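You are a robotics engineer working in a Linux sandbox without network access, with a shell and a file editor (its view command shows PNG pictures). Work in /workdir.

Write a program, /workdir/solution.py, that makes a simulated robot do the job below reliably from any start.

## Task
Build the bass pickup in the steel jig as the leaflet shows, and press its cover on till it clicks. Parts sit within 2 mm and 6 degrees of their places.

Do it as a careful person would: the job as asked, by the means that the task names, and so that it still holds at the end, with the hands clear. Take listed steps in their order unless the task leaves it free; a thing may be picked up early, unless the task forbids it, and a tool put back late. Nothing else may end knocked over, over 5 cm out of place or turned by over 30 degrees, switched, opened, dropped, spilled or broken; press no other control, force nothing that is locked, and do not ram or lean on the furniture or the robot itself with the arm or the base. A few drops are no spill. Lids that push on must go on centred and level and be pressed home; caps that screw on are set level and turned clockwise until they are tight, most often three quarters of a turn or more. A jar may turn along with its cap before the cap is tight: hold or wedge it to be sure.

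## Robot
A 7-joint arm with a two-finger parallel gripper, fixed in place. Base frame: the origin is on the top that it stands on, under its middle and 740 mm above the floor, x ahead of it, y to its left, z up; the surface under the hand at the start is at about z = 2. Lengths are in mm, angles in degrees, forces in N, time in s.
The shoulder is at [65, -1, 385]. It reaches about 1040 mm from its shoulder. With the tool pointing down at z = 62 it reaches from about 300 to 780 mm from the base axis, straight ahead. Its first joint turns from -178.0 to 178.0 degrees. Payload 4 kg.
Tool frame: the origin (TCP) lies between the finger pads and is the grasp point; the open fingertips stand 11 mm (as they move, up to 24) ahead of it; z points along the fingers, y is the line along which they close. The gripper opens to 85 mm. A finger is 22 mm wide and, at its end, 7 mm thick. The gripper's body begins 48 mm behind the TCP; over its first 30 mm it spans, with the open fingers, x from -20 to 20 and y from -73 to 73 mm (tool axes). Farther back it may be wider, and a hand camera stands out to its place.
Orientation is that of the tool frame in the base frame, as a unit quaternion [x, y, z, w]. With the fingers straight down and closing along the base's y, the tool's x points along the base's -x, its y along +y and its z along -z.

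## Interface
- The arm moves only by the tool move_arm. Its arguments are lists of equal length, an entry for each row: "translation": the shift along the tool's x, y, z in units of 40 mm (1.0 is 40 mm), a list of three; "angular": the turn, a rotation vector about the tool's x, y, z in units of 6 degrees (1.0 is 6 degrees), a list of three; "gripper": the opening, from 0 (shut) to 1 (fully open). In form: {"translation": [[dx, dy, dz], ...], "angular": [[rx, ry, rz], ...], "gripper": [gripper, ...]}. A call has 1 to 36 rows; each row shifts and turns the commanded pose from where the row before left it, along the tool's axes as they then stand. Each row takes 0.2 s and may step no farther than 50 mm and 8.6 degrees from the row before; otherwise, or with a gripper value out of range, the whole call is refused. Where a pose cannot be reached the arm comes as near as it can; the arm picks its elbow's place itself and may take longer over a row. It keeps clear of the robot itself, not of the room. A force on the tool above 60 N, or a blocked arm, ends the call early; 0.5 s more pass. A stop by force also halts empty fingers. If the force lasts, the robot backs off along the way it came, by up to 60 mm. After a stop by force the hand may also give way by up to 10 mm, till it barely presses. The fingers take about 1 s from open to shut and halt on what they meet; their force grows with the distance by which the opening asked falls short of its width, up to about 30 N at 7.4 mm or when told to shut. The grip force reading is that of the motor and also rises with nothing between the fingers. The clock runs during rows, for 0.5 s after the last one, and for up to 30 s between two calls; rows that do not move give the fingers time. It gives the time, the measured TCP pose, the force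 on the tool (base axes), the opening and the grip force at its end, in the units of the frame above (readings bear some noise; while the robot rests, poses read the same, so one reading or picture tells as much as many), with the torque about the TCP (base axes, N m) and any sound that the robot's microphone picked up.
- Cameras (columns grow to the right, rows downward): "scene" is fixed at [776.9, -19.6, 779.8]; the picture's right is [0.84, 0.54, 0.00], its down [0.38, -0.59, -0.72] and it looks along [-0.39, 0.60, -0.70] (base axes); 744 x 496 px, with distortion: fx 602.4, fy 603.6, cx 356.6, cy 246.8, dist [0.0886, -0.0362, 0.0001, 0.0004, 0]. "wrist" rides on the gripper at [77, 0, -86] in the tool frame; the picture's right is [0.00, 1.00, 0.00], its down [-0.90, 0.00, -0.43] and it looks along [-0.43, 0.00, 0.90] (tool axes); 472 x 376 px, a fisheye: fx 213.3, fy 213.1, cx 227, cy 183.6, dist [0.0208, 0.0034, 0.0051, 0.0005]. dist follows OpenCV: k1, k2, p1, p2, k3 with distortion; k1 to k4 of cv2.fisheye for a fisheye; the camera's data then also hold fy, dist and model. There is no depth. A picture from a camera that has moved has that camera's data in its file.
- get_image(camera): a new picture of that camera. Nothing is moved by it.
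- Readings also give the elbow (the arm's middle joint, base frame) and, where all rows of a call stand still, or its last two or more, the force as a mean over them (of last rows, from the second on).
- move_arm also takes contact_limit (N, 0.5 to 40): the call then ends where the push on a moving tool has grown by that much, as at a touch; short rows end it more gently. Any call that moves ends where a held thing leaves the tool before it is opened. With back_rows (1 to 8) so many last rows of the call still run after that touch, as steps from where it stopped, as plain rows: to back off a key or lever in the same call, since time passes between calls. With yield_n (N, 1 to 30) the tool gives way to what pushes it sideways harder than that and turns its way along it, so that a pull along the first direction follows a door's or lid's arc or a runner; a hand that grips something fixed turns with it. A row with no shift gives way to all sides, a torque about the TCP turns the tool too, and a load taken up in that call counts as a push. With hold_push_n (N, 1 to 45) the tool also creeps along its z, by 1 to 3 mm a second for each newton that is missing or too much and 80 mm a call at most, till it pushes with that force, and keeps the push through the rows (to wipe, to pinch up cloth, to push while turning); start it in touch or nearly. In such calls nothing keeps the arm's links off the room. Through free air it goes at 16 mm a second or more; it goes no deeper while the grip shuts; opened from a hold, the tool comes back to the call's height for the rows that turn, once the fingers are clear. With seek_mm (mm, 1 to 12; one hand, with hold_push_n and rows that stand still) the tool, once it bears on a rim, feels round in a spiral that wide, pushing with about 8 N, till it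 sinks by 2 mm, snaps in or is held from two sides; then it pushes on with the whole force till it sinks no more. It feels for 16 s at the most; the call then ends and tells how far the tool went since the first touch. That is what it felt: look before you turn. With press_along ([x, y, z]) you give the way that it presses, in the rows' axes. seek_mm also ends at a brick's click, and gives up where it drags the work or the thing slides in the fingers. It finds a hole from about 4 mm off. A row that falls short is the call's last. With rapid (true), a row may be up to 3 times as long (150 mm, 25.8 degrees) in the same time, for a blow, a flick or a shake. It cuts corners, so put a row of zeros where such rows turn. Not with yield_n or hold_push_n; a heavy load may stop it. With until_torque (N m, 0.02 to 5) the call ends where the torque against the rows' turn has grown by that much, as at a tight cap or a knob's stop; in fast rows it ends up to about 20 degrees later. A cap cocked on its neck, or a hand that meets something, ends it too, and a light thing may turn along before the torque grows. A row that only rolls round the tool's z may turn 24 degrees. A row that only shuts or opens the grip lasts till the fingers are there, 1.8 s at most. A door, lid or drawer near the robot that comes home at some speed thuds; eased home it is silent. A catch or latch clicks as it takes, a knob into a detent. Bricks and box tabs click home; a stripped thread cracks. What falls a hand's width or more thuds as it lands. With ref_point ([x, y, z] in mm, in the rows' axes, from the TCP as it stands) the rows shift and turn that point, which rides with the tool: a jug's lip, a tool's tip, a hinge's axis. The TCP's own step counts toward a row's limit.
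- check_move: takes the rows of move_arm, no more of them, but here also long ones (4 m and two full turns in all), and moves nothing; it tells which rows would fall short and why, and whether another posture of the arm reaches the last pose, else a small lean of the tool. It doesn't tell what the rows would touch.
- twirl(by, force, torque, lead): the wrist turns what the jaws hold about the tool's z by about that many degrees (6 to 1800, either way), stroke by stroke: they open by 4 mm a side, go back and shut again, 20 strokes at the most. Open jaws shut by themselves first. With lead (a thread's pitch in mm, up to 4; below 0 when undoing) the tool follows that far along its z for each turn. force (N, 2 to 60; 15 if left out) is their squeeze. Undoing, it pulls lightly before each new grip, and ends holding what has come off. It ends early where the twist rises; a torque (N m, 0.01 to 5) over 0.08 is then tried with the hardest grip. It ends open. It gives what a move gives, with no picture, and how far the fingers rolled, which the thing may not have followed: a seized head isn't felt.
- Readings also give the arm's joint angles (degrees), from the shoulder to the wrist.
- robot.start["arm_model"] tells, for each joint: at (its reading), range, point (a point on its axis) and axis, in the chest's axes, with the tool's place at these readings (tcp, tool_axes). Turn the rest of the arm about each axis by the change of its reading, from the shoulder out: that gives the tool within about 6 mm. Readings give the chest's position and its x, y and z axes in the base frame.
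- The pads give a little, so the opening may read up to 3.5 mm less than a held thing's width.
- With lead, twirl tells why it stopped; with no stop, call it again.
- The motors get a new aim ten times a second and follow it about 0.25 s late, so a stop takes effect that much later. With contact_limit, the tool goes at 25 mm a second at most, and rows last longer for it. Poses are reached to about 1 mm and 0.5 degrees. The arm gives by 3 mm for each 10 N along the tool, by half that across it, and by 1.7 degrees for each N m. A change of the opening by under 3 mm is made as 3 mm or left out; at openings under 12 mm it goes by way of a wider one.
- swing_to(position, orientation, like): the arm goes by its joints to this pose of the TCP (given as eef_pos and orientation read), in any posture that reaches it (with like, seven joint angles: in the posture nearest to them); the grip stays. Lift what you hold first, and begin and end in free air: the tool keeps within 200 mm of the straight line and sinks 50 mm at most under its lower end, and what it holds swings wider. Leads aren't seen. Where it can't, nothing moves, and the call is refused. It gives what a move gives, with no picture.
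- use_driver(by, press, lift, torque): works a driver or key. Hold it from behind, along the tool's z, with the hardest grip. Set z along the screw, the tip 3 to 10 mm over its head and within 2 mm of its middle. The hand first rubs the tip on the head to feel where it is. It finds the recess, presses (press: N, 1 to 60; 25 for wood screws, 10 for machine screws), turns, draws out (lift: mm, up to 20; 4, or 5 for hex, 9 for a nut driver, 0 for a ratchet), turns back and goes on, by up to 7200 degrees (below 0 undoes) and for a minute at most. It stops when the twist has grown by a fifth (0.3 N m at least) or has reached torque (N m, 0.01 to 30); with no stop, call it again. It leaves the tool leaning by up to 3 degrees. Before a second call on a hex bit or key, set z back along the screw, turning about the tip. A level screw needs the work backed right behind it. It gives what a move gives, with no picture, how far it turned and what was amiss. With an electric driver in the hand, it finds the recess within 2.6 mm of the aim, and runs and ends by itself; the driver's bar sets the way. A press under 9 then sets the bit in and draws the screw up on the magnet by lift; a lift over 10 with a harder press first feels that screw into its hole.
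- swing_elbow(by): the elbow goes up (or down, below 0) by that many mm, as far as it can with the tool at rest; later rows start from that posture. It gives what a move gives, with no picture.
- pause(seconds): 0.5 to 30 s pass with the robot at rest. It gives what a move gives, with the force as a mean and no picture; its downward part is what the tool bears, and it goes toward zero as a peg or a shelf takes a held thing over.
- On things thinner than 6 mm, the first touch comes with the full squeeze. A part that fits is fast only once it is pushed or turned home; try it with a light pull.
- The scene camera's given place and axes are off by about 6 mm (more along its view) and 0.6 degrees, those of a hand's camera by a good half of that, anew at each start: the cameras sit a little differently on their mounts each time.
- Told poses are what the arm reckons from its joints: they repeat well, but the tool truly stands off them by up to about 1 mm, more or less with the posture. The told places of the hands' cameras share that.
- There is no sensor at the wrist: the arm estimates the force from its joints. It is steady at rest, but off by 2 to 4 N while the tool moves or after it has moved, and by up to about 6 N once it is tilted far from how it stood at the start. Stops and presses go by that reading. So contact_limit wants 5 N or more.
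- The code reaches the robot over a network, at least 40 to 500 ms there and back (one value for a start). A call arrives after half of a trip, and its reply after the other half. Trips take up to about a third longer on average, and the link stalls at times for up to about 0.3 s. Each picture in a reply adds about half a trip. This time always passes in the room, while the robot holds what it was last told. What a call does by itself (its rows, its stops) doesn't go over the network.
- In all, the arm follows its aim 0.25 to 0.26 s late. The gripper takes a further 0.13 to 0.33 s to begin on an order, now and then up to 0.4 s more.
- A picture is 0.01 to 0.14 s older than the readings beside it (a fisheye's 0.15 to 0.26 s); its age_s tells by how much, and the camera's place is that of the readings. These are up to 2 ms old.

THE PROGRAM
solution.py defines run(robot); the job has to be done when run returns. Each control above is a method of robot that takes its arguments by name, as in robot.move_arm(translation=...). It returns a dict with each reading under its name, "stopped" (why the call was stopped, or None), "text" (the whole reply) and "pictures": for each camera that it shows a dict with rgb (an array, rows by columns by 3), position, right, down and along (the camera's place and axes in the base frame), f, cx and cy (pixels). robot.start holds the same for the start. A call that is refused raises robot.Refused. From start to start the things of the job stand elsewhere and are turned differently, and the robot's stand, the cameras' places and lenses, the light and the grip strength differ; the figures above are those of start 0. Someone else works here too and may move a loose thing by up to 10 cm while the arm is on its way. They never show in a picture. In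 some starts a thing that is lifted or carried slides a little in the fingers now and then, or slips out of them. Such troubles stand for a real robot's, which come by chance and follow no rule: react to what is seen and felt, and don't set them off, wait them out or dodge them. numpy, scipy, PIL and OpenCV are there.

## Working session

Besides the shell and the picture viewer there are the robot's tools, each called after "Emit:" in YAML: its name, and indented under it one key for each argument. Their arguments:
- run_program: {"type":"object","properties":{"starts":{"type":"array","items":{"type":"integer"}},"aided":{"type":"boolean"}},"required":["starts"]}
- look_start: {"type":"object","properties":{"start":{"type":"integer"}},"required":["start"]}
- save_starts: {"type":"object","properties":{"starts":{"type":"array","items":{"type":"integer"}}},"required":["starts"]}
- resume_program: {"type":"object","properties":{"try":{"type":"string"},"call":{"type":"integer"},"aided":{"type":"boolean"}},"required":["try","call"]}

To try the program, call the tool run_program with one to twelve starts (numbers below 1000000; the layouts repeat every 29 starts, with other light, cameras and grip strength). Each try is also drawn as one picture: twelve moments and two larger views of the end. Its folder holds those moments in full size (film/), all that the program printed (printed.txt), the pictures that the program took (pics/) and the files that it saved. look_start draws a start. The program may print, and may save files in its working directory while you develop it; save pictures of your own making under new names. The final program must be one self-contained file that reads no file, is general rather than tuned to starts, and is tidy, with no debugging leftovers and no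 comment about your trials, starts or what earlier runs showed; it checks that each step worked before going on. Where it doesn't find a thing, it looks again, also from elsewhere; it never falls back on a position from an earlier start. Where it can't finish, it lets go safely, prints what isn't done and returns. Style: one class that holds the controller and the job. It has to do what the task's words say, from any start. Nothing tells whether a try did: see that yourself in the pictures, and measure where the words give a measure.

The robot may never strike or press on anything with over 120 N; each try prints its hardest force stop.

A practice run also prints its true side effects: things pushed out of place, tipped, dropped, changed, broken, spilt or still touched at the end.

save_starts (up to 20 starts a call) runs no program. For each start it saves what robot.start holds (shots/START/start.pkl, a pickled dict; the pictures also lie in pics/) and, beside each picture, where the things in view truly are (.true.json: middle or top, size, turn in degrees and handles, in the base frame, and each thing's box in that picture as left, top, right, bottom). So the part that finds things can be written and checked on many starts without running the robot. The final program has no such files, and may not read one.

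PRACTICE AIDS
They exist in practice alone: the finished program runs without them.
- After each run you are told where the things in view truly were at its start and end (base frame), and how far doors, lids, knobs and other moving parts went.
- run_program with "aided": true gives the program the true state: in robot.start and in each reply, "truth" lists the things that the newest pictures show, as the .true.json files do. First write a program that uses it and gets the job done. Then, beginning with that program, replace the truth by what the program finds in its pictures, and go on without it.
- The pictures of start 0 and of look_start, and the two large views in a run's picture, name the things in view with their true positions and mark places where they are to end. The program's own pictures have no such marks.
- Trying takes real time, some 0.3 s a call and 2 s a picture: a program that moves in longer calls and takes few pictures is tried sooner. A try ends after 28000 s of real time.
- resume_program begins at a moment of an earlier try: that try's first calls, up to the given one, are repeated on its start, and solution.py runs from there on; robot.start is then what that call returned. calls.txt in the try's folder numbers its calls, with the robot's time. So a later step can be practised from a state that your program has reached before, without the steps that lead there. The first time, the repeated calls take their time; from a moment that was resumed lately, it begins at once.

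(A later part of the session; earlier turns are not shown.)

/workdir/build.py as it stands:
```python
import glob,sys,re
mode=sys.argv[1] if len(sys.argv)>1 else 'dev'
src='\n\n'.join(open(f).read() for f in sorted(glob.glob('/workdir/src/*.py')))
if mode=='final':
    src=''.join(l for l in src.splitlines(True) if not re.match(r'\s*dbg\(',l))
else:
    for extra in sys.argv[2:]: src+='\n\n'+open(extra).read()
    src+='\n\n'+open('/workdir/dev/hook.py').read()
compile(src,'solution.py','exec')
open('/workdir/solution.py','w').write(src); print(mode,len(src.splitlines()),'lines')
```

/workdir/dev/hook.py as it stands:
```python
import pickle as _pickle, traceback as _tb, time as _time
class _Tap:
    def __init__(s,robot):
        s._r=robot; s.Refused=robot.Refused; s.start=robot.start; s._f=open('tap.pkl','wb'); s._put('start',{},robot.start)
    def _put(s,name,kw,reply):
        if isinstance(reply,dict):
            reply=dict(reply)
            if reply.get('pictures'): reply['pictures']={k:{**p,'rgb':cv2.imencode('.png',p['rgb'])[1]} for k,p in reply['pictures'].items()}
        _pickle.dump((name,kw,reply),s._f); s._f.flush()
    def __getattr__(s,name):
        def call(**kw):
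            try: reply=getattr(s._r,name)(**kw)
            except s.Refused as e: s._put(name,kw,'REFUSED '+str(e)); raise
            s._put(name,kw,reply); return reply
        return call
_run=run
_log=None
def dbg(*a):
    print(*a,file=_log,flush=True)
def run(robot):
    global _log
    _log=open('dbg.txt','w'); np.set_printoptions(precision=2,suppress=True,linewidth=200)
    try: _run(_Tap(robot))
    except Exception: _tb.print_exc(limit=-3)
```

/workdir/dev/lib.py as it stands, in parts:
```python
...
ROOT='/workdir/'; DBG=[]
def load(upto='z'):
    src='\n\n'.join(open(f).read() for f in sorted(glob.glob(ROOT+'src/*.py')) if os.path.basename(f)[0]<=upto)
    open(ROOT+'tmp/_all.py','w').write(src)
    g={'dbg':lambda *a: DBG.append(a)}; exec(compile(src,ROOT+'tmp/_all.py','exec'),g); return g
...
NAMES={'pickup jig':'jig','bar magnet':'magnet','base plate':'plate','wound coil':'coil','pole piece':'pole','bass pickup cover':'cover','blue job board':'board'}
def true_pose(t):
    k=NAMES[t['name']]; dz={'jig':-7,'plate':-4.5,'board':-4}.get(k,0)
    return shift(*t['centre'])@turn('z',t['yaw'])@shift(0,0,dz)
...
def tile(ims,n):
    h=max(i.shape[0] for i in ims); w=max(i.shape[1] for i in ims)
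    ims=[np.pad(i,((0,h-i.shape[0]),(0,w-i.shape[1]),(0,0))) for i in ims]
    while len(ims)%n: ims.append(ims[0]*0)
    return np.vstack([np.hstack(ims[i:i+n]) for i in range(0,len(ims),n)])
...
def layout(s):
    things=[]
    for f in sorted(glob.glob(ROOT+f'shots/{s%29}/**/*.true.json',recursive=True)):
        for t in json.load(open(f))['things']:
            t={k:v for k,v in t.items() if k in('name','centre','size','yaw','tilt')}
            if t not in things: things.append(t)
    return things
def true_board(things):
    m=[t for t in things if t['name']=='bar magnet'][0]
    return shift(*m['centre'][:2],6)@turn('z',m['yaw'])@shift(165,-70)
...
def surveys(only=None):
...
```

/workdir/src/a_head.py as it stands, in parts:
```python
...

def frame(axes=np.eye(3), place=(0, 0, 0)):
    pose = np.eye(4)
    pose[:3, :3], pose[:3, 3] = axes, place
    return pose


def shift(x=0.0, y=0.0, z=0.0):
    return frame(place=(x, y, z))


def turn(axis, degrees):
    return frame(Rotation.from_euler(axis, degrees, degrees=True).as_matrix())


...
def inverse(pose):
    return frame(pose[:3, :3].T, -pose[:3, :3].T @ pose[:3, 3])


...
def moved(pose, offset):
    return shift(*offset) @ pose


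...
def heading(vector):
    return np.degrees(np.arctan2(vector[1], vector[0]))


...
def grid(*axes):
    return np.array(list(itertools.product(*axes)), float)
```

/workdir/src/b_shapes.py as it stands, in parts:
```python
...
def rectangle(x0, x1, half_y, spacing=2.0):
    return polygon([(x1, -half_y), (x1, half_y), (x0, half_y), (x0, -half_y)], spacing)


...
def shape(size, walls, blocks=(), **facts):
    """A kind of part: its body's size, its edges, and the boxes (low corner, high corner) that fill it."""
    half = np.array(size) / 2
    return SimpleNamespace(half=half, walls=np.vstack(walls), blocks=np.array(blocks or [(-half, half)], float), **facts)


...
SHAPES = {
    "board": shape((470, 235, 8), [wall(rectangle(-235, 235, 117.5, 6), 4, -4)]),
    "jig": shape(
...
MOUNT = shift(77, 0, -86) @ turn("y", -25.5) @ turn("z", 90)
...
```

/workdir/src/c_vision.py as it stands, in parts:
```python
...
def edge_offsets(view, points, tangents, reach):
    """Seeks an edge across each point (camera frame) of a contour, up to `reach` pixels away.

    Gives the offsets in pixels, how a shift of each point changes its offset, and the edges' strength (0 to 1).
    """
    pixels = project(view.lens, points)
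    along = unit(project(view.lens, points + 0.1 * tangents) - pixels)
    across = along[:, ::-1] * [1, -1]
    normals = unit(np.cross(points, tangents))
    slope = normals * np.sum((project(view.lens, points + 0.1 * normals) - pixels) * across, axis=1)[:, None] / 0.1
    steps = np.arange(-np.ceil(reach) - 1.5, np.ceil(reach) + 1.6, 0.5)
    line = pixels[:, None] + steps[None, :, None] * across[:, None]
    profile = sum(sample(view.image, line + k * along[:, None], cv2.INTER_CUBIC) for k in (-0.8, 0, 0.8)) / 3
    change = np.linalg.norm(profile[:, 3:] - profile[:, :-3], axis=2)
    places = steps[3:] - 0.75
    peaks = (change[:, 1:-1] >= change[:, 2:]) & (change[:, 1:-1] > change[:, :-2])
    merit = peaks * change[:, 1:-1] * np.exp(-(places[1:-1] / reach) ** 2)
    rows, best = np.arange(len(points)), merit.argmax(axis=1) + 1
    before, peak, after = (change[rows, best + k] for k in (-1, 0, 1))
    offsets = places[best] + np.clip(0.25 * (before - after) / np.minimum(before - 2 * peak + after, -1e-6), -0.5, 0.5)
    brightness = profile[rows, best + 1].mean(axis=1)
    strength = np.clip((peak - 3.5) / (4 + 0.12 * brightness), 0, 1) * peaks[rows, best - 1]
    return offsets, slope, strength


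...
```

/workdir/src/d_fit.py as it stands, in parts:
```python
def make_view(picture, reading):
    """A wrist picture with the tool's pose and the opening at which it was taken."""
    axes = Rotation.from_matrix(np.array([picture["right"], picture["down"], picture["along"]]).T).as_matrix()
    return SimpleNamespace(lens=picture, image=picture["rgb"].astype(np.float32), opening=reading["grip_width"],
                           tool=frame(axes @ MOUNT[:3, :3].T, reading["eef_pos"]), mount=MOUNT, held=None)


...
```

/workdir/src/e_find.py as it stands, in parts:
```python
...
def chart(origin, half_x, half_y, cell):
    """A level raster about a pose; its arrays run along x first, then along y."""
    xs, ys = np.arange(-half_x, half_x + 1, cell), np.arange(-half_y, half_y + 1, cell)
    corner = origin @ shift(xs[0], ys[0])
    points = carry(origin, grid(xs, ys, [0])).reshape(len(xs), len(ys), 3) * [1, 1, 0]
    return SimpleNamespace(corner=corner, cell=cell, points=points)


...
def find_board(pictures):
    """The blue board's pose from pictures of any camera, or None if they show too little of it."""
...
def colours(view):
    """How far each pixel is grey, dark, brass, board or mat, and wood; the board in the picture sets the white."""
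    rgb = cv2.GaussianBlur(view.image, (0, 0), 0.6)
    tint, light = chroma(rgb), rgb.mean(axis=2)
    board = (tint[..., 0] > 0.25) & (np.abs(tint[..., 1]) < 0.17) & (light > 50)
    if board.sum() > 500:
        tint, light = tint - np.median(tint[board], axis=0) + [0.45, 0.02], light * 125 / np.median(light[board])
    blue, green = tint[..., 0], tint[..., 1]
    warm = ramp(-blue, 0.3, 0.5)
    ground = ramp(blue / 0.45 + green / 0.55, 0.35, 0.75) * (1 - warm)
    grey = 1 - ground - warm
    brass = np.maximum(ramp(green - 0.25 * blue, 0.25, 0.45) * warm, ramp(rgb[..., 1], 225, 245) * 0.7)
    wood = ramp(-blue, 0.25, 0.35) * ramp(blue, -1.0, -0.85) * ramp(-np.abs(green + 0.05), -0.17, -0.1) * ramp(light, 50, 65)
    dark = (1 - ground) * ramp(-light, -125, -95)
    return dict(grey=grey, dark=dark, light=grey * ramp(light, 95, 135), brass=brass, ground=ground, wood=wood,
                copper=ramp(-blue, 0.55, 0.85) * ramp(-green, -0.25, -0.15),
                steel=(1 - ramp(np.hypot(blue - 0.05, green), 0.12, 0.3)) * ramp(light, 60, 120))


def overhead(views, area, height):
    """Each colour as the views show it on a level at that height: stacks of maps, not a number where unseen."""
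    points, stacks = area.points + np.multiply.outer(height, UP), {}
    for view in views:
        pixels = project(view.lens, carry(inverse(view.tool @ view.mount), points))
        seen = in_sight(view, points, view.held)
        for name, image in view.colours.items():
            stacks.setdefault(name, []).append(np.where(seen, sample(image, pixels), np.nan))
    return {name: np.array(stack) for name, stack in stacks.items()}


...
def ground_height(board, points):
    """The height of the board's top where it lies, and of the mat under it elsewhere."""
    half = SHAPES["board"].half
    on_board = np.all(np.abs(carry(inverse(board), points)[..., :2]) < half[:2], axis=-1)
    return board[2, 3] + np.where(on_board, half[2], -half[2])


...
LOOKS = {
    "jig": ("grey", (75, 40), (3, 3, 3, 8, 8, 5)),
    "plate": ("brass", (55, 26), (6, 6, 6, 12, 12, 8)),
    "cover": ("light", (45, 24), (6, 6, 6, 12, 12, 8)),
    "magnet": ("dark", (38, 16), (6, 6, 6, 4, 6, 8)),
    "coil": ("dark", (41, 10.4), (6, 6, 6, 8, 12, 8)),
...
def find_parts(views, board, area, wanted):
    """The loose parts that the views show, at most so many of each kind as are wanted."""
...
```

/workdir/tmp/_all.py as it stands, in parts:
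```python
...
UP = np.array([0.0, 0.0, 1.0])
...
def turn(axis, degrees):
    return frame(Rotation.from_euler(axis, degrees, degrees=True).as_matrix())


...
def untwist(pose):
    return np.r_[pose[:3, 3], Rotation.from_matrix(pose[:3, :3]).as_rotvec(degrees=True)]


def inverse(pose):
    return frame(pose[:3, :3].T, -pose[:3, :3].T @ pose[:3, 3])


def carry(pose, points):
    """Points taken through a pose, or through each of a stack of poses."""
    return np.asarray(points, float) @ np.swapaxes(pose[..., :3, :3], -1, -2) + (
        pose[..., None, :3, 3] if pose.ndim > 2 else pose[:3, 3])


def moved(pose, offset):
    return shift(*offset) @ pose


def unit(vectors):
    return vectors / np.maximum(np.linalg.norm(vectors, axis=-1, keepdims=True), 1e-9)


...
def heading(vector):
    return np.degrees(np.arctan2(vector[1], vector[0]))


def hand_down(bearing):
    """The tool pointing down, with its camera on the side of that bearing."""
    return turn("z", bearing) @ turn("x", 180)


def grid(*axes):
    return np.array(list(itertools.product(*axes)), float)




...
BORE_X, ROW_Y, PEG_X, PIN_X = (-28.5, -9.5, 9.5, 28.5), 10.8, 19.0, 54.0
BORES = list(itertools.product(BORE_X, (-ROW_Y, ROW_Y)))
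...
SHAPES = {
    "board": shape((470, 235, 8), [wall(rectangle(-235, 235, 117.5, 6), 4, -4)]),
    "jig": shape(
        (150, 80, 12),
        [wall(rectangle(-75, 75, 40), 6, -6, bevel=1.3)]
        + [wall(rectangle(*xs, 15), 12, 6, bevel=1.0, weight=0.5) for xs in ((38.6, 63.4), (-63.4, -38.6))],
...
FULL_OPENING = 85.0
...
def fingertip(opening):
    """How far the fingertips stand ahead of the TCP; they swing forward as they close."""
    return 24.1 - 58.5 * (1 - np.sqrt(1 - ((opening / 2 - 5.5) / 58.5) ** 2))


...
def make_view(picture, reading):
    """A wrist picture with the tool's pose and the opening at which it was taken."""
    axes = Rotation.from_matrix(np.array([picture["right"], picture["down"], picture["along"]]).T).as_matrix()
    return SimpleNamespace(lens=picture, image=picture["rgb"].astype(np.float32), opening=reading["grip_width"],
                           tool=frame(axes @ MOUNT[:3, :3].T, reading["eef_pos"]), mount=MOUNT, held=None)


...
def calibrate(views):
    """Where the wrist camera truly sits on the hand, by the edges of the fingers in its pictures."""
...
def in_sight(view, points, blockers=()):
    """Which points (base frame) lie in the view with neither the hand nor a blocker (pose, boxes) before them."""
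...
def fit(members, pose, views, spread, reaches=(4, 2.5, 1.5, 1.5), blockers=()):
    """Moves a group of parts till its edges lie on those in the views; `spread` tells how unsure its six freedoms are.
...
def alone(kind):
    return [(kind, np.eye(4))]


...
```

```bash
cd /workdir/dev; cat > t3.py <<'E'
from lib import *
import lib
np.set_printoptions(precision=2,suppress=True,linewidth=200)
S=list(surveys())
for gam in (1,1.5,2.2):
    R={}
    for s,vs in S:
        L=layout(s)
        for v in vs: v.image=(v.lens['rgb'].astype(np.float32)/130)**gam*130/gam
        r={}
        for t in L+[dict(name='B',tilt=0)]:
            k=NAMES.get(t['name'],'board' if t['name']=='B' else None)
            if k is None or t['tilt']>0 or t['name']=='blue job board': continue
            P=true_board(L) if k=='board' else true_pose(t)
            if k=='coil': P[2,3]-=.5
            if k=='board': sp=np.array([3,3,3,.01,.01,1])
            else: sp=np.array([3,3,3,.01,.01,2 if k!='pole' else .01])
            p,sc=fit(alone(k),P,vs,sp,(3,2,1.5,1.5)); r.setdefault(k,[]).append(np.r_[p[:3,3]-P[:3,3],sc])
        ref=np.r_[np.mean([np.mean(r[k],0) for k in ('board','magnet','pole')],0)[:3],0]
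        R.setdefault('ref',[]).append(ref)
        for k in r: R.setdefault(k,[]).append(np.mean(r[k],0)-ref)
    print('gamma',gam)
    for k,v in R.items(): print('  ',k,len(v),np.mean(v,0),np.std(v,0))
E
python t3.py
```

```text
gamma 1
   ref 17 [-0.01  0.27 -1.2   0.  ] [0.44 0.54 0.37 0.  ]
   jig 16 [ 0.25 -0.04  1.25  0.8 ] [0.17 0.2  0.45 0.04]
   magnet 17 [-0.14 -0.1  -0.02  0.86] [0.15 0.14 0.26 0.02]
   plate 8 [0.02 0.05 0.52 0.81] [0.11 0.1  0.26 0.05]
   coil 14 [0.02 0.19 0.99 0.79] [0.22 0.29 0.49 0.04]
   pole 17 [-0.01  0.02  0.18  0.68] [0.14 0.11 0.23 0.02]
   board 17 [ 0.15  0.07 -0.16  0.8 ] [0.09 0.1  0.26 0.05]
   cover 12 [0.03 0.07 1.42 0.89] [0.25 0.32 0.49 0.05]
gamma 1.5
   ref 17 [ 0.    0.27 -1.28  0.  ] [0.44 0.55 0.36 0.  ]
   jig 16 [ 0.23 -0.03  1.16  0.79] [0.17 0.2  0.46 0.03]
   magnet 17 [-0.12 -0.11  0.26  0.85] [0.16 0.14 0.25 0.02]
   plate 8 [-0.01  0.05  0.48  0.85] [0.1  0.09 0.23 0.03]
   coil 14 [0.   0.17 1.16 0.81] [0.19 0.28 0.43 0.03]
   pole 17 [-0.01  0.04  0.08  0.65] [0.15 0.11 0.22 0.02]
   board 17 [ 0.14  0.08 -0.34  0.79] [0.09 0.1  0.22 0.05]
   cover 12 [0.01 0.09 1.22 0.94] [0.24 0.31 0.39 0.03]
gamma 2.2
   ref 17 [ 0.03  0.28 -1.38  0.  ] [0.44 0.55 0.35 0.  ]
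   jig 16 [0.2  0.01 1.   0.78] [0.15 0.21 0.4  0.03]
   magnet 17 [-0.11 -0.18  0.66  0.83] [0.17 0.13 0.27 0.03]
   plate 8 [-0.01  0.06  0.5   0.85] [0.11 0.08 0.28 0.01]
   coil 14 [-0.03  0.14  1.39  0.76] [0.18 0.27 0.36 0.06]
   pole 17 [-0.01  0.07 -0.08  0.61] [0.15 0.12 0.22 0.03]
   board 17 [ 0.12  0.1  -0.57  0.76] [0.1  0.1  0.18 0.05]
   cover 12 [-0.    0.11  1.04  0.91] [0.23 0.31 0.35 0.02]
```

```bash
cd /workdir/dev; python - <<'E'
from lib import *
st=pickle.load(open(ROOT+'shots/0/start.pkl','rb')); print(st['arm_model']['range'])
E
cd /workdir && python - <<'E'
s=open('src/a_head.py').read()
s=s.replace("    return np.array(list(itertools.product(*axes)), float)","    return np.stack(np.meshgrid(*axes, indexing=\"ij\"), axis=-1).reshape(-1, len(axes)).astype(float)")
s=s.replace('''def frame(axes=np.eye(3), place=(0, 0, 0)):
    pose = np.eye(4)
    pose[:3, :3], pose[:3, 3] = axes, place
    return pose
''','''def frame(axes=np.eye(3), place=(0, 0, 0)):
    """A pose, or a stack of poses, from its axes and its place."""
    pose = np.tile(np.eye(4), (*np.broadcast_shapes(np.shape(axes)[:-2], np.shape(place)[:-1]), 1, 1))
    pose[..., :3, :3], pose[..., :3, 3] = axes, place
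    return pose
''')
s=s.replace("    return frame(Rotation.from_euler(axis, degrees, degrees=True).as_matrix())",
"    return frame(Rotation.from_rotvec(np.multiply.outer(degrees, np.eye(3)[\"xyz\".index(axis)]), degrees=True).as_matrix())")
s=s.replace("    return frame(pose[:3, :3].T, -pose[:3, :3].T @ pose[:3, 3])","    return np.linalg.inv(pose)")
s=s.replace("    return shift(*offset) @ pose","    return frame(place=offset) @ pose")
s=s.replace('''    return np.degrees(np.arctan2(vector[1], vector[0]))
''','''    return np.degrees(np.arctan2(vector[..., 1], vector[..., 0]))


def wrap(angle):
    return (angle + 180) % 360 - 180
''')
open('src/a_head.py','w').write(s)
s=open('src/d_fit.py').read()
s=s.replace('''    return SimpleNamespace(lens=picture, image=picture["rgb"].astype(np.float32), opening=reading["grip_width"],
                           tool=frame(axes @ MOUNT[:3, :3].T, reading["eef_pos"]), mount=MOUNT, held=None)''',
'''    light = 85 * (picture["rgb"].astype(np.float32) / 130) ** 1.5
    return SimpleNamespace(lens=picture, image=light, opening=reading["grip_width"], mount=MOUNT, held=[],
                           tool=frame(axes @ MOUNT[:3, :3].T, reading["eef_pos"]))''')
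open('src/d_fit.py','w').write(s)
s=open('src/c_vision.py').read()
s=s.replace("strength = np.clip((peak - 3.5) / (4 + 0.12 * brightness), 0, 1)","strength = np.clip((peak - 1.5 - 0.025 * brightness) / (2 + 0.18 * brightness), 0, 1)")
open('src/c_vision.py','w').write(s)
s=open('src/e_find.py').read()
s=s.replace("rgb = cv2.GaussianBlur(view.image, (0, 0), 0.6)","rgb = cv2.GaussianBlur(view.lens[\"rgb\"].astype(np.float32), (0, 0), 0.6)")
open('src/e_find.py','w').write(s)
s=open('src/b_shapes.py').read()
s=s.replace("rectangle(-235, 235, 117.5, 6)","rectangle(-234.6, 234.6, 117.1, 6)")
open('src/b_shapes.py','w').write(s)
E
cd dev; python fing3.py | cut -c1-110; rm ../runs/*/mount.npy; python tfind.py | grep -v "14 \[('mag"
```

```text
[[-175.0, 175.0], [-126.0, 126.0], [-175.0, 175.0], [2.0, 145.0], [-175.0, 175.0], [-117.0, 117.0], [-175.0, 175.0]]
[np.float64(23.84), np.float64(24.1), np.float64(23.93), np.float64(23.15), np.float64(20.75), np.float64(16.1
start29 [-0.27  0.4   0.08  0.12  0.12  0.07] pt err [[-0.1, -0.0, 0.1], [-0.2, -0.0, -0.0], [-0.2, -0.0, 0.2]
start30 [ 0.19 -0.08  0.03 -0.02 -0.07 -0.08] pt err [[0.0, 0.0, 0.0], [0.0, 0.0, 0.1], [0.0, 0.1, 0.0], [0.1,
start44 [ 0.1  -0.05 -0.19  0.   -0.05 -0.01] pt err [[0.1, -0.0, -0.1], [0.1, -0.0, -0.1], [0.1, -0.0, -0.1],
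start50 [-0.16 -0.12 -0.16 -0.07  0.05 -0.05] pt err [[0.0, -0.0, -0.2], [0.0, -0.1, -0.1], [0.0, 0.0, -0.2], 
start52 [-0.06 -0.02 -0.54 -0.08  0.03 -0.  ] pt err [[0.1, 0.0, -0.6], [0.1, 0.0, -0.5], [0.1, 0.0, -0.6], [0
start55 [-0.26  0.04 -0.04 -0.02  0.06  0.13] pt err [[-0.1, -0.2, -0.1], [-0.1, -0.1, -0.1], [-0.1, -0.2, -0.
11 [ 1.3  0.6 -0.1] 14 BAD pole [ 0.9 -0.6 -1.4] 3/25 m0.59 s0.48|[('magnet', 0.41), ('magnet', 0.4)] 7
jig 17 mean [ 0.4 -0.2  1.   1.2  9.5  8.2] sd [0.2 0.2 0.3 0.4 0.5 0.4] min merit 0.59
plate 17 mean [-0.1 -0.1 -0.3  0.6  7.2  8.6] sd [0.3 0.2 0.5 0.6 0.6 0.3] min merit 0.52
cover 17 mean [-0.1  0.   0.8  0.2  8.2  9.3] sd [0.3 0.3 0.4 0.3 0.2 0.3] min merit 0.7
magnet 17 mean [-0.1 -0.2  0.1  1.5  9.8  8.6] sd [0.2 0.2 0.4 0.4 0.  0.2] min merit 0.81
coil 32 mean [-0.   0.1  0.4  0.7  8.5  8. ] sd [0.5 0.3 0.7 1.4 0.3 0.5] min merit 0.53
pole 121 mean [-0.1  0.  -0.2  2.3  7.8  6.6] sd [0.5 0.3 0.5 1.1 1.  0.4] min merit 0.29
lying pole 14 mean [ 1.  -0.5  0.1  0.   7.6  6.1] sd [0.9 0.9 0.5 0.  1.3 0.9] min merit 0.27
lying coil 2 mean [-0.2  0.4  0.2 -3.5  7.1  7. ] sd [0.4 0.1 0.1 0.2 0.8 0.2] min merit 0.43
```

```bash
cd /workdir && cat > src/f_plan.py <<'E'
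# ---------------------------------------------------------------- room and paths

def skin(blocks, spacing):
    """Points on the faces of boxes."""
    points = []
    for low, high in np.array(blocks, float):
        lattice = grid(*(np.linspace(a, b, int((b - a) / spacing) + 2) for a, b in zip(low, high)))
        points.append(lattice[np.any((lattice == low) | (lattice == high), axis=1)])
    return np.vstack(points)


SKINS = {look: skin(body.blocks, 1.5) for look, body in SHAPES.items() if look != "board"}
ROUGH_SKINS = {look: skin(body.blocks, 7.0) for look, body in SHAPES.items() if look != "board"}
HAND_BODY = np.vstack(
    [skin([((-20, -73, -78), (20, 73, -48)), ((55, -14, -112), (97, 14, -75)), ((-57, -17, -112), (-30, 17, -78))], 15)]
    + [carry(turn("z", np.arange(0, 360, 24)), [[45 if back < 200 else 62, 0, -back]])[:, 0] for back in range(92, 360, 28)])


def hand_points(*openings):
    """Points on the hand and wrist (tool frame), with the fingers at each of these openings."""
    fingers = []
    for opening in openings:
        gap, tip = opening / 2, fingertip(opening)
        fingers += [grid(np.linspace(-11, 11, 7), gap + np.array([0, 3.5, 7]), [tip]),
                    grid((-11, 11), (gap, gap + 7), tip - np.arange(4, 37, 5)),
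                    grid((-8, 0, 8), [gap + 11], [tip - 6]), grid((-8, 8), [gap + 14.5], tip - np.arange(10, 30, 6))]
        fingers += [grid((-16, 0, 16), [y], [z]) for y, z in np.linspace((gap + 18, tip - 28), (62 + gap / 4, -42), 5)]
    fingers = np.vstack(fingers)
    return np.vstack([fingers, fingers * [1, -1, 1], HAND_BODY])


def cells(area, points):
    index = np.rint(carry(inverse(area.corner), points)[..., :2] / area.cell).astype(int)
    return tuple(np.clip(index[..., axis], 0, area.points.shape[axis] - 1) for axis in (0, 1))


def clearance(area, heights, poses, points):
    """How high above a height map the lowest of the points stands, for each pose that carries them."""
    placed = carry(poses, points)
    return (placed[..., 2] - heights[cells(area, placed)]).min(axis=-1)


def hull(mask, seed):
    """The convex hull of the patch of a mask that the seed overlaps most."""
    _, labels = cv2.connectedComponents(cv2.morphologyEx(mask.astype(np.uint8), cv2.MORPH_OPEN, np.ones((3, 3))))
    patch = labels == np.bincount(labels[seed & (labels > 0)], minlength=1).argmax()
    outline = cv2.convexHull(cv2.findNonZero(patch.astype(np.uint8)))
    return cv2.fillConvexPoly(np.zeros(mask.shape, np.uint8), outline, 1) > 0


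def suspected_heights(views, board, area, bodies):
    """How high whatever may stand that is neither bare table nor a known body: low on the mat, tall beside it."""
    ground = ground_height(board, area.points)
    maps = overhead(views, area, ground + 2, [(pose, SHAPES[look].blocks) for look, pose in bodies])
    soft, wood = (np.nan_to_num(maps[colour]).max(axis=0) > 0.7 for colour in ("ground", "wood"))
    on_board = ground > board[2, 3]
    mat, table = hull(soft, on_board), hull(soft | wood, on_board)
    fixtures = mat & ~soft & ~wood & np.isfinite(maps["ground"]).any(axis=0)
    clutter = cv2.morphologyEx((table & ~mat & ~soft & ~wood).astype(np.uint8), cv2.MORPH_OPEN, np.ones((9, 9)))
    away = area.cell * cv2.distanceTransform((~mat).astype(np.uint8), cv2.DIST_L2, 3)
    tall = cv2.dilate(clutter, np.ones((9, 9))) * ~mat * np.clip(1.4 * (away - 60), 110, 280)
    return ground + np.maximum(8 * cv2.dilate(fixtures.astype(np.uint8), np.ones((2, 2))), tall)


def body_heights(area, bodies):
    heights = np.full(area.points.shape[:2], -50, np.float32)
    for look, pose in bodies:
        points = carry(pose, SKINS[look])
        np.maximum.at(heights, cells(area, points), points[:, 2])
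    return cv2.dilate(heights, cv2.getStructuringElement(cv2.MORPH_CROSS, (3, 3)))


def lean_and_bearing(pose):
    """Splits a tool's orientation into a lean from straight down (a rotation vector) and the camera's bearing."""
    axis = np.cross(-UP, pose[:3, 2])
    lean = unit(axis) * np.degrees(np.arctan2(np.linalg.norm(axis), -pose[2, 2]))
    return lean, heading(Rotation.from_rotvec(-lean, degrees=True).apply(pose[:3, 0]))


def line(start, end, step, angle=7.5, roll=None):
    """Tool poses in even steps to the end. Given the wrist's present roll, it never winds through its stop."""
    (lean0, bearing0), (lean1, bearing1) = lean_and_bearing(start), lean_and_bearing(end)
    swing = wrap(bearing1 - bearing0)
    if roll is not None:
        out0, out1 = heading(start[:, 3]), heading(end[:, 3])
        swing = wrap(out1 - out0) + wrap(bearing1 - out1) - roll - wrap(bearing0 - out0 - roll)
    turning = np.hypot(swing, np.linalg.norm(lean1 - lean0))
    count = int(max(np.linalg.norm(end[:3, 3] - start[:3, 3]) / step, turning / angle)) + 1
    share = np.arange(1, count + 1)[:, None] / count
    leans = Rotation.from_rotvec(lean0 + share * (lean1 - lean0), degrees=True).as_matrix()
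    return frame(leans, start[:3, 3] + share * (end[:3, 3] - start[:3, 3])) @ hand_down(bearing0 + share[:, 0] * swing)


# ---------------------------------------------------------------- grasps

GRIPS = {   # how far down its side the fingertips best take a part, and the least that will do
    "magnet": (5.0, 2.5), "plate": (6.0, 2.5), "coil": (9.0, 3.0), "lying coil": (8.0, 5.0),
    "pole": (8.0, 4.5), "lying pole": (8.5, 6.5), "cover": (10.0, 3.0),
}


def face_up(pose):
    return pose if pose[2, 2] >= 0 else pose @ turn("x", 180)


def grip_frames(part):
    """Frames of a part in which the fingers may close along y from above, each with a cost."""
    if part.look == "pole":
        return [(face_up(part.pose) @ turn("z", angle), 0) for angle in range(0, 180, 15)]
    if part.look == "lying coil":
        return [(face_up(part.pose @ turn("x", 90)), 0)]
    frames = [(face_up(part.pose), 0)]
    return frames + [(frames[0][0] @ turn("z", 90), 60)] if part.look == "coil" else frames


def grasp_choices(part, base, half):
    """Tool poses that close on a part along the base's y, the same without their roll, and their costs."""
    best = GRIPS[part.look][0]
    leans, rolls, depths = range(-30, 51, 5), (0, -4, 4, -8, 8, -12, 12), [best]
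    alongs = [x for x in (0, -6, 6, -12, 12, -20, 20, -28, 28) if x == 0 or abs(x) < half[0] - 11]
    if part.look == "pole":
        rolls = [0]
    elif part.look == "lying pole":
        leans, rolls, alongs = [-45, -40, -35, -30, 45, 50, 55, 60], (0, -8, 8), range(-9, 10)
    elif part.look == "coil":
        depths = [best, 5.5]
    side, lean, roll, along, depth = grid((0, 180), leans, rolls, alongs, depths).T
    contact = np.c_[-7 * np.clip(lean / 25, -1, 1), 0 * lean, np.full(len(lean), fingertip(2 * half[1]))]
    under = (11 - np.abs(contact[:, 0])) * np.abs(np.sin(np.radians(lean)))
    places = base @ frame(place=np.c_[along, 0 * along, half[2] - depth + under])
    hands = turn("z", side) @ turn("x", 180) @ turn("y", lean) @ frame(place=-contact)
    costs = 1.5 * np.abs(roll)
    if part.look != "lying pole":
        costs += np.where(lean < 0, 0.3, 0.15) * np.abs(lean) + 0.004 * lean ** 2 + 0.4 * np.abs(along)
    return places @ turn("x", roll) @ hands, places @ hands, costs


def approach(tools):
    """The steepest way up along which fingers slide off what stands between them."""
    return unit(UP - tools[..., :3, 1] * tools[..., 2:3, 1])


def bite(tools, base, half):
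    """How far down its sides both fingertips reach on a part."""
    corners = carry(inverse(base) @ tools, grid((-11, 11), (-half[1], half[1]), [fingertip(2 * half[1])]))
    return half[2] - corners[..., 2].reshape(-1, 2, 2).min(axis=1).max(axis=1)


def held_length(holds):
    """How much of a lying pole's axis lies between the pads, for each of its poses in the tool's frame."""
    axis = carry(holds, grid(np.arange(-9.25, 9.5, 0.5), [0], [0]))
    return 0.5 * np.sum((np.abs(axis[..., 0]) < 11) & (axis[..., 2] < fingertip(9.5)), axis=-1)
E
cat > src/j_job.py <<'E'
# ---------------------------------------------------------------- the job

STEPS = {   # the seats in the jig's frame; how high over its seat a part first meets the others; how far it may slide home
    "magnet": ([shift(z=9)], 6, 2.5),
    "plate": ([shift(z=13.5)], 8, 1.5),
    "coil": ([shift(0, y, 21.5) for y in (-ROW_Y, ROW_Y)], 13, 6.5),
    "pole": ([shift(x, y, 22) for x, y in BORES], 16, 11),
    "cover": ([shift(z=23)], 17, 1.5),
}
TOUCH = 7.0


class PickupBuilder:
    """Moves the arm, keeps a picture of the work, and builds the pickup part by part."""

    def __init__(self, robot):
        self.robot, self.reading, self.opening = robot, robot.start, FULL_OPENING
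        model = robot.start["arm_model"]
        joints = np.array([*model["point"], model["tcp"]])
        self.shoulder = np.r_[joints[0, :2], joints[1, 2]] + robot.start["chest position"]
        self.links = np.linalg.norm(np.diff(joints[[1, 3, 5, 7]], axis=0), axis=1)
        self.mount = self.board = self.area = self.suspects = self.jig = self.held = None
        self.loose, self.built = [], alone("jig")

    # ------------------------------------------------------------ the arm

    @property
    def tool(self):
        return frame(Rotation.from_quat(self.reading["orientation"]).as_matrix(), self.reading["eef_pos"])

    def wrist(self, tools):
        return tools[..., :3, 3] - self.links[2] * tools[..., :3, 2] - self.shoulder

    def strain(self, tools):
        """How awkward tool poses are for the arm with its elbow up; infinite where it can't take them."""
        wrist, (upper, fore, _) = self.wrist(tools), self.links
        stretch = np.linalg.norm(wrist, axis=-1)
        elbow = np.arccos(np.clip((stretch ** 2 - upper ** 2 - fore ** 2) / (2 * upper * fore), -1, 1))
        pitch = np.arccos(wrist[:, 2] / stretch) - np.arctan2(fore * np.sin(elbow), upper + fore * np.cos(elbow)) + elbow
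        hand = inverse(turn("z", heading(wrist)) @ turn("y", np.degrees(pitch))) @ tools
        swivel, bend = np.abs(heading(hand[:, :, 2])), np.degrees(np.arccos(np.clip(hand[:, 2, 2], -1, 1)))
        roll = np.abs(heading(hand[:, 2] * [1, -1, 1, 1]))
        facing = np.abs(wrap(heading(tools[:, :, 0]) - heading(tools[:, :, 3])))
        cost = (0.03 * roll + 0.3 * np.maximum(roll - 90, 0) + 0.5 * np.maximum(stretch - 700, 0)
                + np.maximum(28 - bend, 0) + 0.3 * np.maximum(swivel - 80, 0))
        fine = (stretch > 270) & (stretch < 719) & (bend > 12) & (bend < 110) & (swivel < 130) & (roll < 150) & (facing < 150)
        return np.where(fine, cost, np.inf)

    def within_reach(self, tools):
        """The poses, drawn in toward the arm as far as they are out of its reach."""
        wrist = self.wrist(tools)
        excess = np.linalg.norm(wrist, axis=-1, keepdims=True) - 721
        return moved(tools, -unit(wrist * [1, 1, 0]) * np.maximum(excess, 0))

    def move(self, poses, opening=None, **options):
        """Runs a row to each pose. False if the arm was stopped on the way."""
        self.opening = self.opening if opening is None else min(opening, FULL_OPENING)
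        for first in range(0, len(poses), 36):
            stops = [self.tool, *poses[first:first + 36]]
            rows = np.array([untwist(inverse(a) @ b) for a, b in zip(stops, stops[1:])])
            self.reading = self.robot.move_arm(
                translation=(rows[:, :3] / 40).tolist(), angular=(rows[:, 3:] / 6).tolist(),
                gripper=[self.opening / FULL_OPENING] * len(rows), **options)
            dbg('  move', len(rows), stops[-1][:3, 3], untwist(inverse(stops[-1]) @ self.tool), np.int32(self.reading['joint angles']), self.reading['clock'], self.reading['grip_width'], self.reading['wrist_force'], self.reading['stopped'], [l for l in self.reading['text'].split('\n') if l.split(':')[0] not in self.reading and not l.startswith('joints allow')])
            if self.reading["stopped"]:
                return False
        return True

    def glide(self, target, step=15.0, **options):
        return self.move(line(self.tool, target, step, angle=min(step, 6)), **options)

    def settle(self, target):
        """Goes to a pose close by, and adds what is left till the joints' friction lets the tool stand on it."""
        for _ in range(4):
            error = untwist(inverse(target) @ self.tool)
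            if np.linalg.norm((self.tool - target)[:2, 3]) < 0.3 and np.abs(error).max() < 0.5:
                return
            self.glide(target)

    def grip(self, opening):
        self.move([self.tool], opening)
        return self.reading["grip_width"]

    def probe(self):
        """The points of the hand and its load that must stay clear of things."""
        points = hand_points(self.reading["grip_width"])
        if self.held:
            points = np.vstack([points, carry(self.held.hold, ROUGH_SKINS[self.held.look])])
        return points

    def travel(self, target, opening=None):
        """Up, across and down to a pose, no higher than the hand and its load need to be."""
        start, roll = self.tool, self.reading["joint angles"][6]
        across = line(start, target, 32, roll=roll)
        rise = 0.0
        if self.suspects is not None:
            points = np.vstack([self.probe(), hand_points(opening or self.opening)])
            heights = cv2.dilate(self.heights()[1], np.ones((7, 7)))
            rise = np.clip(10 - clearance(self.area, heights, line(start, target, 6, 3, roll), points).min(), 0, 130)
        path = across
        if rise > 2:
            up, over = line(start, moved(start, rise * UP), 25), moved(across, rise * UP)
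            path = np.concatenate([up, up[-1:], over, over[-1:], line(over[-1], target, 25)])
        if opening is not None and len(path) < (wait := int(abs(opening - self.reading["grip_width"]) / 15) + 2):
            path = np.concatenate([path, [target] * (wait - len(path))])
        arrived = self.move(self.within_reach(path), opening)
        return arrived and np.abs(untwist(inverse(target) @ self.tool)).max() < 5

    # ------------------------------------------------------------ seeing

    def look(self):
        view = make_view(self.robot.get_image(camera="wrist")["pictures"]["wrist"], self.reading)
        view.mount = MOUNT if self.mount is None else self.mount
        if self.held:
            view.held = [(view.tool @ self.held.hold, SHAPES[self.held.look].blocks)]
        return view

    def viewpoint(self, camera, bearing):
        """The tool pose that puts the camera at a place, leaning no more than the arm's reach asks."""
        tools = hand_down(bearing) @ turn("y", np.arange(0, 41, 5))
        tools[:, :3, 3] = camera - tools[:, :3, :3] @ MOUNT[:3, 3]
        return self.within_reach(tools[np.argmin(np.maximum(np.linalg.norm(self.wrist(tools), axis=1), 715))])

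    def bodies(self, without=None):
        """All that stands on the table as (look, pose)."""
        stack = [] if self.jig is None else [(kind, self.jig @ seat) for kind, seat in self.built]
        return stack + [(part.look, part.pose) for part in self.loose if part is not without]

    def heights(self, without=None):
        """Two height maps: of what is known to be there, and of that with what is suspected."""
        ground = cv2.dilate(ground_height(self.board, self.area.points), np.ones((2, 2)))
        firm = np.maximum(ground, body_heights(self.area, self.bodies(without)))
        return firm, np.maximum(firm, self.suspects)

    def survey(self):
        """Flies over the board and finds the jig and the loose parts."""
        views = []
        for along, across, opening in zip(range(-190, 211, 80), (-65, 65) * 3, (85, 60, 30, 55, 30, 60)):
            place = carry(self.board, [along, across, 254])
            self.travel(self.viewpoint(place, heading(self.board[:, 0])), None if self.held else opening)
            views.append(self.look())
        if self.mount is None:
            self.mount = calibrate(views)
        for view in views:
            view.mount, view.colours = self.mount, colours(view)
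        self.board, _ = fit(alone("board"), self.board, views, (15, 15, 2, 0.01, 0.01, 3), (16, 12, 8, 5, 3, 2))
        self.area = chart(self.board, 380, 320, 2)
        wanted = {kind: len(self.empty_seats(kind)) for kind in STEPS}
        found = find_parts(views, self.board, self.area, {"jig": 1, **wanted})
        self.jig = next((part.pose for part in found if part.kind == "jig"), None)
        self.loose = [part for part in found if part.kind != "jig"]
        self.suspects = suspected_heights(views, self.board, self.area, self.bodies())
        dbg('survey', [(p.look, p.pose[:3, 3], round(p.merit, 2)) for p in found])

    def empty_seats(self, kind):
        return [seat for seat in STEPS[kind][0] if not any(
            other == kind and np.linalg.norm((taken - seat)[:3, 3]) < 5 for other, taken in self.built)]

    # ------------------------------------------------------------ planning

    def placing_costs(self, tools, width, maps, most_drop):
        """For tool poses that hold a part at its goal: how much higher the hand must let go, and the cost."""
        firm, wary = maps
        points = hand_points(width, width + 5)
        drops = np.maximum(0.8 - clearance(self.area, firm, tools, points), 0)
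        intrusion = -clearance(self.area, wary, tools, points) - drops
        costs = self.strain(tools) + 1.5 * drops + np.where(intrusion > 0, 25 + 0.5 * intrusion, 0)
        return drops, np.where(drops <= most_drop, costs, np.inf)

    def plan_seating(self, kind, hold, width, maps):
        """The best way to put a held part in an empty seat: cost, seat as it is then turned, and drop."""
        turns = turn("z", np.arange(0, 360, 15 if kind == "pole" else 180))
        seats = np.concatenate([seat @ turns for seat in self.empty_seats(kind)[:1 if kind == "pole" else 2]])
        tools = self.jig @ seats @ inverse(hold)
        drops, costs = self.placing_costs(tools, width, maps, STEPS[kind][2])
        costs += 0.2 * np.degrees(np.arccos(np.clip(-tools[:, 2, 2], -1, 1)))
        best = costs.argmin()
        return costs[best], seats[best], drops[best]

    def plan_grasp(self, part, near=None):
        """The grasp that suits both where the part lies and where it goes next, or None."""
        (firm, wary), (best_bite, least_bite), choices = self.heights(part), GRIPS[part.look], []
        for base, extra in grip_frames(part):
            half = np.abs(inverse(base)[:3, :3] @ part.pose[:3, :3]).round(3) @ SHAPES[part.look].half
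            half = SHAPES["pole"].half if part.look == "pole" else half
            tools, squared, costs = grasp_choices(part, base, half)
            costs = costs + extra + self.strain(tools)
            if near is not None:
                costs += 8 * (3 - np.einsum("nij,ij->n", tools[:, :3, :3], near[:3, :3])) ** 0.5
            keep = np.argsort(costs)[:min(np.isfinite(costs).sum(), 700)]
            tools, squared, costs, width = tools[keep], squared[keep], costs[keep], 2 * half[1]
            for slack, narrow in ((13, 0), (6, 8)) if len(keep) else ():
                opening = min(width + slack, FULL_OPENING)
                points, up = hand_points(width, opening), approach(tools)
                room = [clearance(self.area, heights, tools, points) for heights in (firm, wary)]
                for rise in (np.maximum(1.2 - free, 0) / up[:, 2] for free in room):
                    raised = moved(tools, up * rise[:, None])
                    holds = inverse(moved(squared, base[:3, 2] * rise[:, None])) @ part.pose
                    depth, intrusion = bite(raised, base, half), -room[1] - rise
                    total = costs + narrow + 3 * np.maximum(best_bite - depth, 0) + np.where(intrusion > 0, 25 + 0.5 * intrusion, 0)
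                    if part.look == "lying pole":
                        total += self.righting_costs(holds)
                    total[depth < least_bite] = np.inf
                    choices += [SimpleNamespace(tool=raised[i], hold=holds[i], opening=opening, width=width, cost=total[i])
                                for i in np.argsort(total)[:40] if np.isfinite(total[i])]
        choices = sorted(choices, key=lambda grasp: grasp.cost)[:100]
        if part.look in STEPS:
            for grasp in choices:
                grasp.hold = grasp.hold if part.pose[2, 2] > 0 else grasp.hold @ turn("x", 180)
                grasp.cost += min(self.plan_seating(part.kind, grasp.hold, grasp.width, (firm, wary))[0], 60)
        return min(choices, key=lambda grasp: grasp.cost, default=None)

    @staticmethod
    def righting_costs(holds):
        """How badly each grasp of a lying pole suits standing it up by leaning the hand the other way."""
        down = holds[:, :3, 0] * np.sign(holds[:, 2:3, 0])
        foot = np.sum(holds[:, :3, 3] * down, axis=1) + 10
        drop = np.maximum((down @ hand_points(9.5, 15).T).max(axis=1) + 0.8 - foot, 0)
        length = held_length(holds)
        return np.where((drop < 5) & (length >= 4), 2 * drop + 3 * np.maximum(8 - length, 0), np.inf)

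    def plan_parking(self):
        """A tool pose that stands the held part on a free spot within easy reach, and the drop; or None."""
        look, hold, half = self.held.look, self.held.hold, SHAPES[self.held.kind].half
        stances, height, most_drop = turn("x", np.array([0])), half[2], 5
        if look == "lying pole":
            stances = turn("y", np.array([90 * np.sign(hold[2, 0])]))
        elif look == "lying coil":
            stances, height = turn("x", np.array([48, -48, 132, -132])), 12.5
        maps = self.heights()
        spots = carry(self.board, grid(range(-220, 221, 22), range(-198, 199, 22), [0]))
        spots[:, 2] = ground_height(self.board, spots) + height
        radius = np.linalg.norm((spots - self.shoulder)[:, :2], axis=1)
        yaws = turn("z", heading(self.board[:, 0]) + np.arange(0, 360, 30))
        places = (frame(place=spots[(radius > 330) & (radius < 690)])[:, None] @ yaws).reshape(-1, 4, 4)
        patch = grid(*(np.linspace(-h - 16, h + 16, int(h / 2.5) + 7) for h in half[:2]), [-height])
        floor = maps[1][cells(self.area, carry(places, patch))]
        places = places[np.abs(floor - places[:, 2:3, 3] + height).max(axis=1) < 1]
        tools = (places[:, None] @ stances).reshape(-1, 4, 4) @ inverse(hold)
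        tools = tools[(tools[:, 2, 2] < -0.45) & np.isfinite(self.strain(tools))]
        if not len(tools):
            return None
        drops, costs = self.placing_costs(tools, self.held.width, maps, most_drop)
        costs += 0.04 * np.linalg.norm(tools[:, :3, 3] - self.tool[:3, 3], axis=1)
        costs += 0.04 * np.abs(wrap(heading(tools[:, :, 0]) - heading(self.tool[:, 0])))
        best = costs.argmin()
        return (tools[best], drops[best]) if np.isfinite(costs[best]) else None
E
cat > src/k_job.py <<'E'
    # ------------------------------------------------------------ handling

    def sighted(self, part, view):
        """Measures a loose part anew in a close view. False if it is no longer there."""
        others = [(pose, SHAPES[look].blocks) for look, pose in self.bodies(part)]
        spread = np.minimum(LOOKS[part.look][2], (2, 2, 1, 3, 3, 3))
        pose, score = fit(alone(part.look), part.pose, [view], spread, (5, 3, 2, 1.5, 1.5), others)
        dbg(' sighted', part.look, round(score, 2), untwist(inverse(part.pose) @ pose))
        if score > 0.35:
            part.pose = pose
        return score > 0.35

    def pick(self, part):
        """Takes a loose part and lifts it. False if it was not there or not caught."""
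        grasp = self.plan_grasp(part)
        for _ in range(3):
            if grasp is None or not self.travel(moved(grasp.tool, 45 * approach(grasp.tool)), grasp.opening):
                return False
            if not self.sighted(part, self.look()):
                return False
            planned, grasp = grasp.tool, self.plan_grasp(part, grasp.tool)
            if grasp and np.abs(untwist(inverse(planned) @ grasp.tool)).max() < 16:
                break
        else:
            return False
        dbg(' grasp', untwist(inverse(part.pose @ turn('x', 180)) @ grasp.tool), grasp.opening, round(grasp.cost))
        up = approach(grasp.tool)
        above = moved(grasp.tool, (GRIPS[part.look][0] + 6) * up)
        self.glide(above, 10, opening=grasp.opening)
        self.settle(above)
        self.glide(grasp.tool, 2.5, contact_limit=TOUCH)
        if (self.tool - grasp.tool)[:3, 3] @ up < 1.5 and -4.5 < self.grip(0) - grasp.width < 2.5:
            self.loose = [other for other in self.loose if other is not part]
            self.held = SimpleNamespace(kind=part.kind, look=part.look, hold=grasp.hold, width=grasp.width)
            self.glide(self.within_reach(moved(self.tool, 25 * UP)), 6)
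            return True
        self.release(grasp.opening)
        return False

    def release(self, opening):
        self.grip(opening)
        self.held = None
        self.glide(self.within_reach(moved(self.tool, 40 * approach(self.tool))), 10)

    def holding(self):
        return self.reading["grip_width"] > self.held.width - 5

    def measure_hold(self, view):
        """Measures how the held part sits in the fingers."""
        held = self.held
        spread = (1.0, 1.0, 0.7, 3, 3, 0.01) if held.kind == "pole" else (3, 0.5, 1.5, 1.5, 4, 1.5)
        pose, score = fit(alone(held.look), view.tool @ held.hold, [view], spread, (5, 3, 2, 1.5, 1.5))
        dbg(' hold', round(score, 2), untwist(inverse(view.tool @ held.hold) @ pose))
        if score > 0.3:
            held.hold = inverse(view.tool) @ pose
            view.held = [(pose, SHAPES[held.look].blocks)]

    def measure_jig(self, views, spread=(1, 1, 0.3, 0.1, 0.1, 1)):
        pose, score = fit(self.built, self.jig, views, spread, (3, 2, 1.5, 1.5), views[0].held)
        dbg(' jig', round(score, 2), untwist(inverse(self.jig) @ pose))
        if score > 0.35:
            self.jig = pose
        return score > 0.35

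    def park(self):
        """Sets the held part down where and how it can be taken better."""
        plan = self.plan_parking()
        if plan is None:
            return False
        tool, drop = plan
        dbg(' park', tool[:3, 3], lean_and_bearing(tool), drop)
        self.travel(moved(tool, (drop + 15) * UP))
        self.glide(moved(tool, (drop or -1) * UP), 1.5, contact_limit=TOUCH)
        held, pose = self.held, self.tool @ self.held.hold
        self.release(held.width + 6)
        pose = turn("z", heading(pose[:, 0]))
        pose[:3, 3] = (tool @ held.hold)[:3, 3]
        pose[2, 3] = ground_height(self.board, pose[:3, 3]) + SHAPES[held.kind].half[2]
        self.loose.append(SimpleNamespace(kind=held.kind, look=held.kind, pose=pose))
        return True

    def seat(self):
        """Lowers the held part into its seat and lets go. False if it can't be seated as it is held."""
        held = self.held
        if held.look not in STEPS:
            return False
        cost, seat, drop = self.plan_seating(held.kind, held.hold, held.width, self.heights())
        if cost > 60:
            return False
        entry = STEPS[held.kind][1]

        def goal(height):
            return self.jig @ shift(z=height) @ seat @ inverse(held.hold)

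        self.travel(goal(entry + 14))
        for height in (entry + 3, entry + 1.5):
            view = self.look()
            self.measure_hold(view)
            self.measure_jig([view])
            self.settle(goal(height))
        drop = self.placing_costs(goal(0)[None], held.width, self.heights(), np.inf)[0][0]
        self.glide(goal(drop or -1.5), 1.2, contact_limit=TOUCH)
        dbg(' seat', held.kind, 'drop', drop, untwist(inverse(self.jig @ seat) @ self.tool @ held.hold))
        self.measure_hold(self.look())
        if held.kind == "cover":
            self.glide(goal(-12), 0.5, contact_limit=32)
            dbg(' pressed', untwist(inverse(self.jig @ seat) @ self.tool @ held.hold))
        self.release(held.width + 5.5)
        view = self.look()
        self.measure_jig([view])
        pose, score = fit(alone(held.kind), self.jig @ seat, [view], (1, 1, 0.2, 0.2, 0.2, 1), (3, 2, 1.5, 1.5))
        dbg(' seated', round(score, 2), untwist(inverse(self.jig @ seat) @ pose))
        self.built.append((held.kind, inverse(self.jig) @ pose))
        return True

    def inspect_jig(self):
        """Measures the jig closely from two sides."""
        views, outward = [], heading(self.jig[:, 3])
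        for side in (-50, 50):
            bearing = turn("z", outward + side)
            self.travel(self.viewpoint(self.jig[:3, 3] + carry(bearing, [45, 0, 150]), outward + side), 85)
            views.append(self.look())
        self.measure_jig(views, (2, 2, 2, 3, 3, 2))

    def build(self):
        self.board = find_board(self.robot.start["pictures"].values())
        self.survey()
        self.inspect_jig()
        for kind in STEPS:
            misses = 0
            while self.empty_seats(kind) and misses < 4:
                parts = [part for part in self.loose if part.kind == kind]
                dbg('STEP', kind, len(parts), self.reading['clock'])
                if not parts or not self.pick(min(parts, key=lambda part: part.look != kind)):
                    misses += 1
                    self.survey()
                elif not self.seat() and not self.park():
                    return


def run(robot):
    PickupBuilder(robot).build()
E
python - <<'E'
s=open('/workdir/src/e_find.py').read()
s=s.replace("def overhead(views, area, height):","def overhead(views, area, height, blockers=()):").replace("seen = in_sight(view, points, view.held)","seen = in_sight(view, points, [*view.held, *blockers])")
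open('/workdir/src/e_find.py','w').write(s)
s=open('/workdir/build.py').read()
s=s.replace("src='\\n\\n'.join(open(f).read() for f in sorted(glob.glob('/workdir/src/*.py')))","src=''.join(('\\n' if open(f).read().startswith(' ') else '\\n\\n')+open(f).read() for f in sorted(glob.glob('/workdir/src/*.py'))).lstrip()")
open('/workdir/build.py','w').write(s)
E
cd dev && cat >> lib.py <<'E'
class Fake:
    def __init__(s,start): s.start=start
def offline(s,vs):
    c=ROOT+f'tmp/job{s}.pkl'
    st=pickle.load(open(ROOT+f'shots/{s%29}/start.pkl','rb')); j=PickupBuilder(Fake(st))
    if os.path.exists(c): j.__dict__.update(pickle.load(open(c,'rb'))); return j
    it=iter(vs); j.look=lambda: next(it); j.travel=lambda *a: True; j.mount=vs[0].mount
    j.board=find_board(st['pictures'].values()); j.survey(); del j.look,j.travel
    pickle.dump({k:v for k,v in j.__dict__.items() if k in('board','area','suspects','jig','loose','mount')},open(c,'wb'))
    return j
E
cat > vterr.py <<'E'
from lib import *
ims=[]
for s,vs in surveys(list(map(int,sys.argv[1:]))):
    j=offline(s,vs); h=j.heights()[1]
    ims.append(cv2.applyColorMap(np.clip(np.sqrt(np.maximum(h,0))*20,0,255).astype(np.uint8),cv2.COLORMAP_TURBO))
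cv2.imwrite(ROOT+'tmp/a.png',tile(ims,4))
E
time python vterr.py 29 11 7 17 2 20 50 8
```

```text
real	1m20.198s
user	1m34.965s
sys	0m0.744s
```

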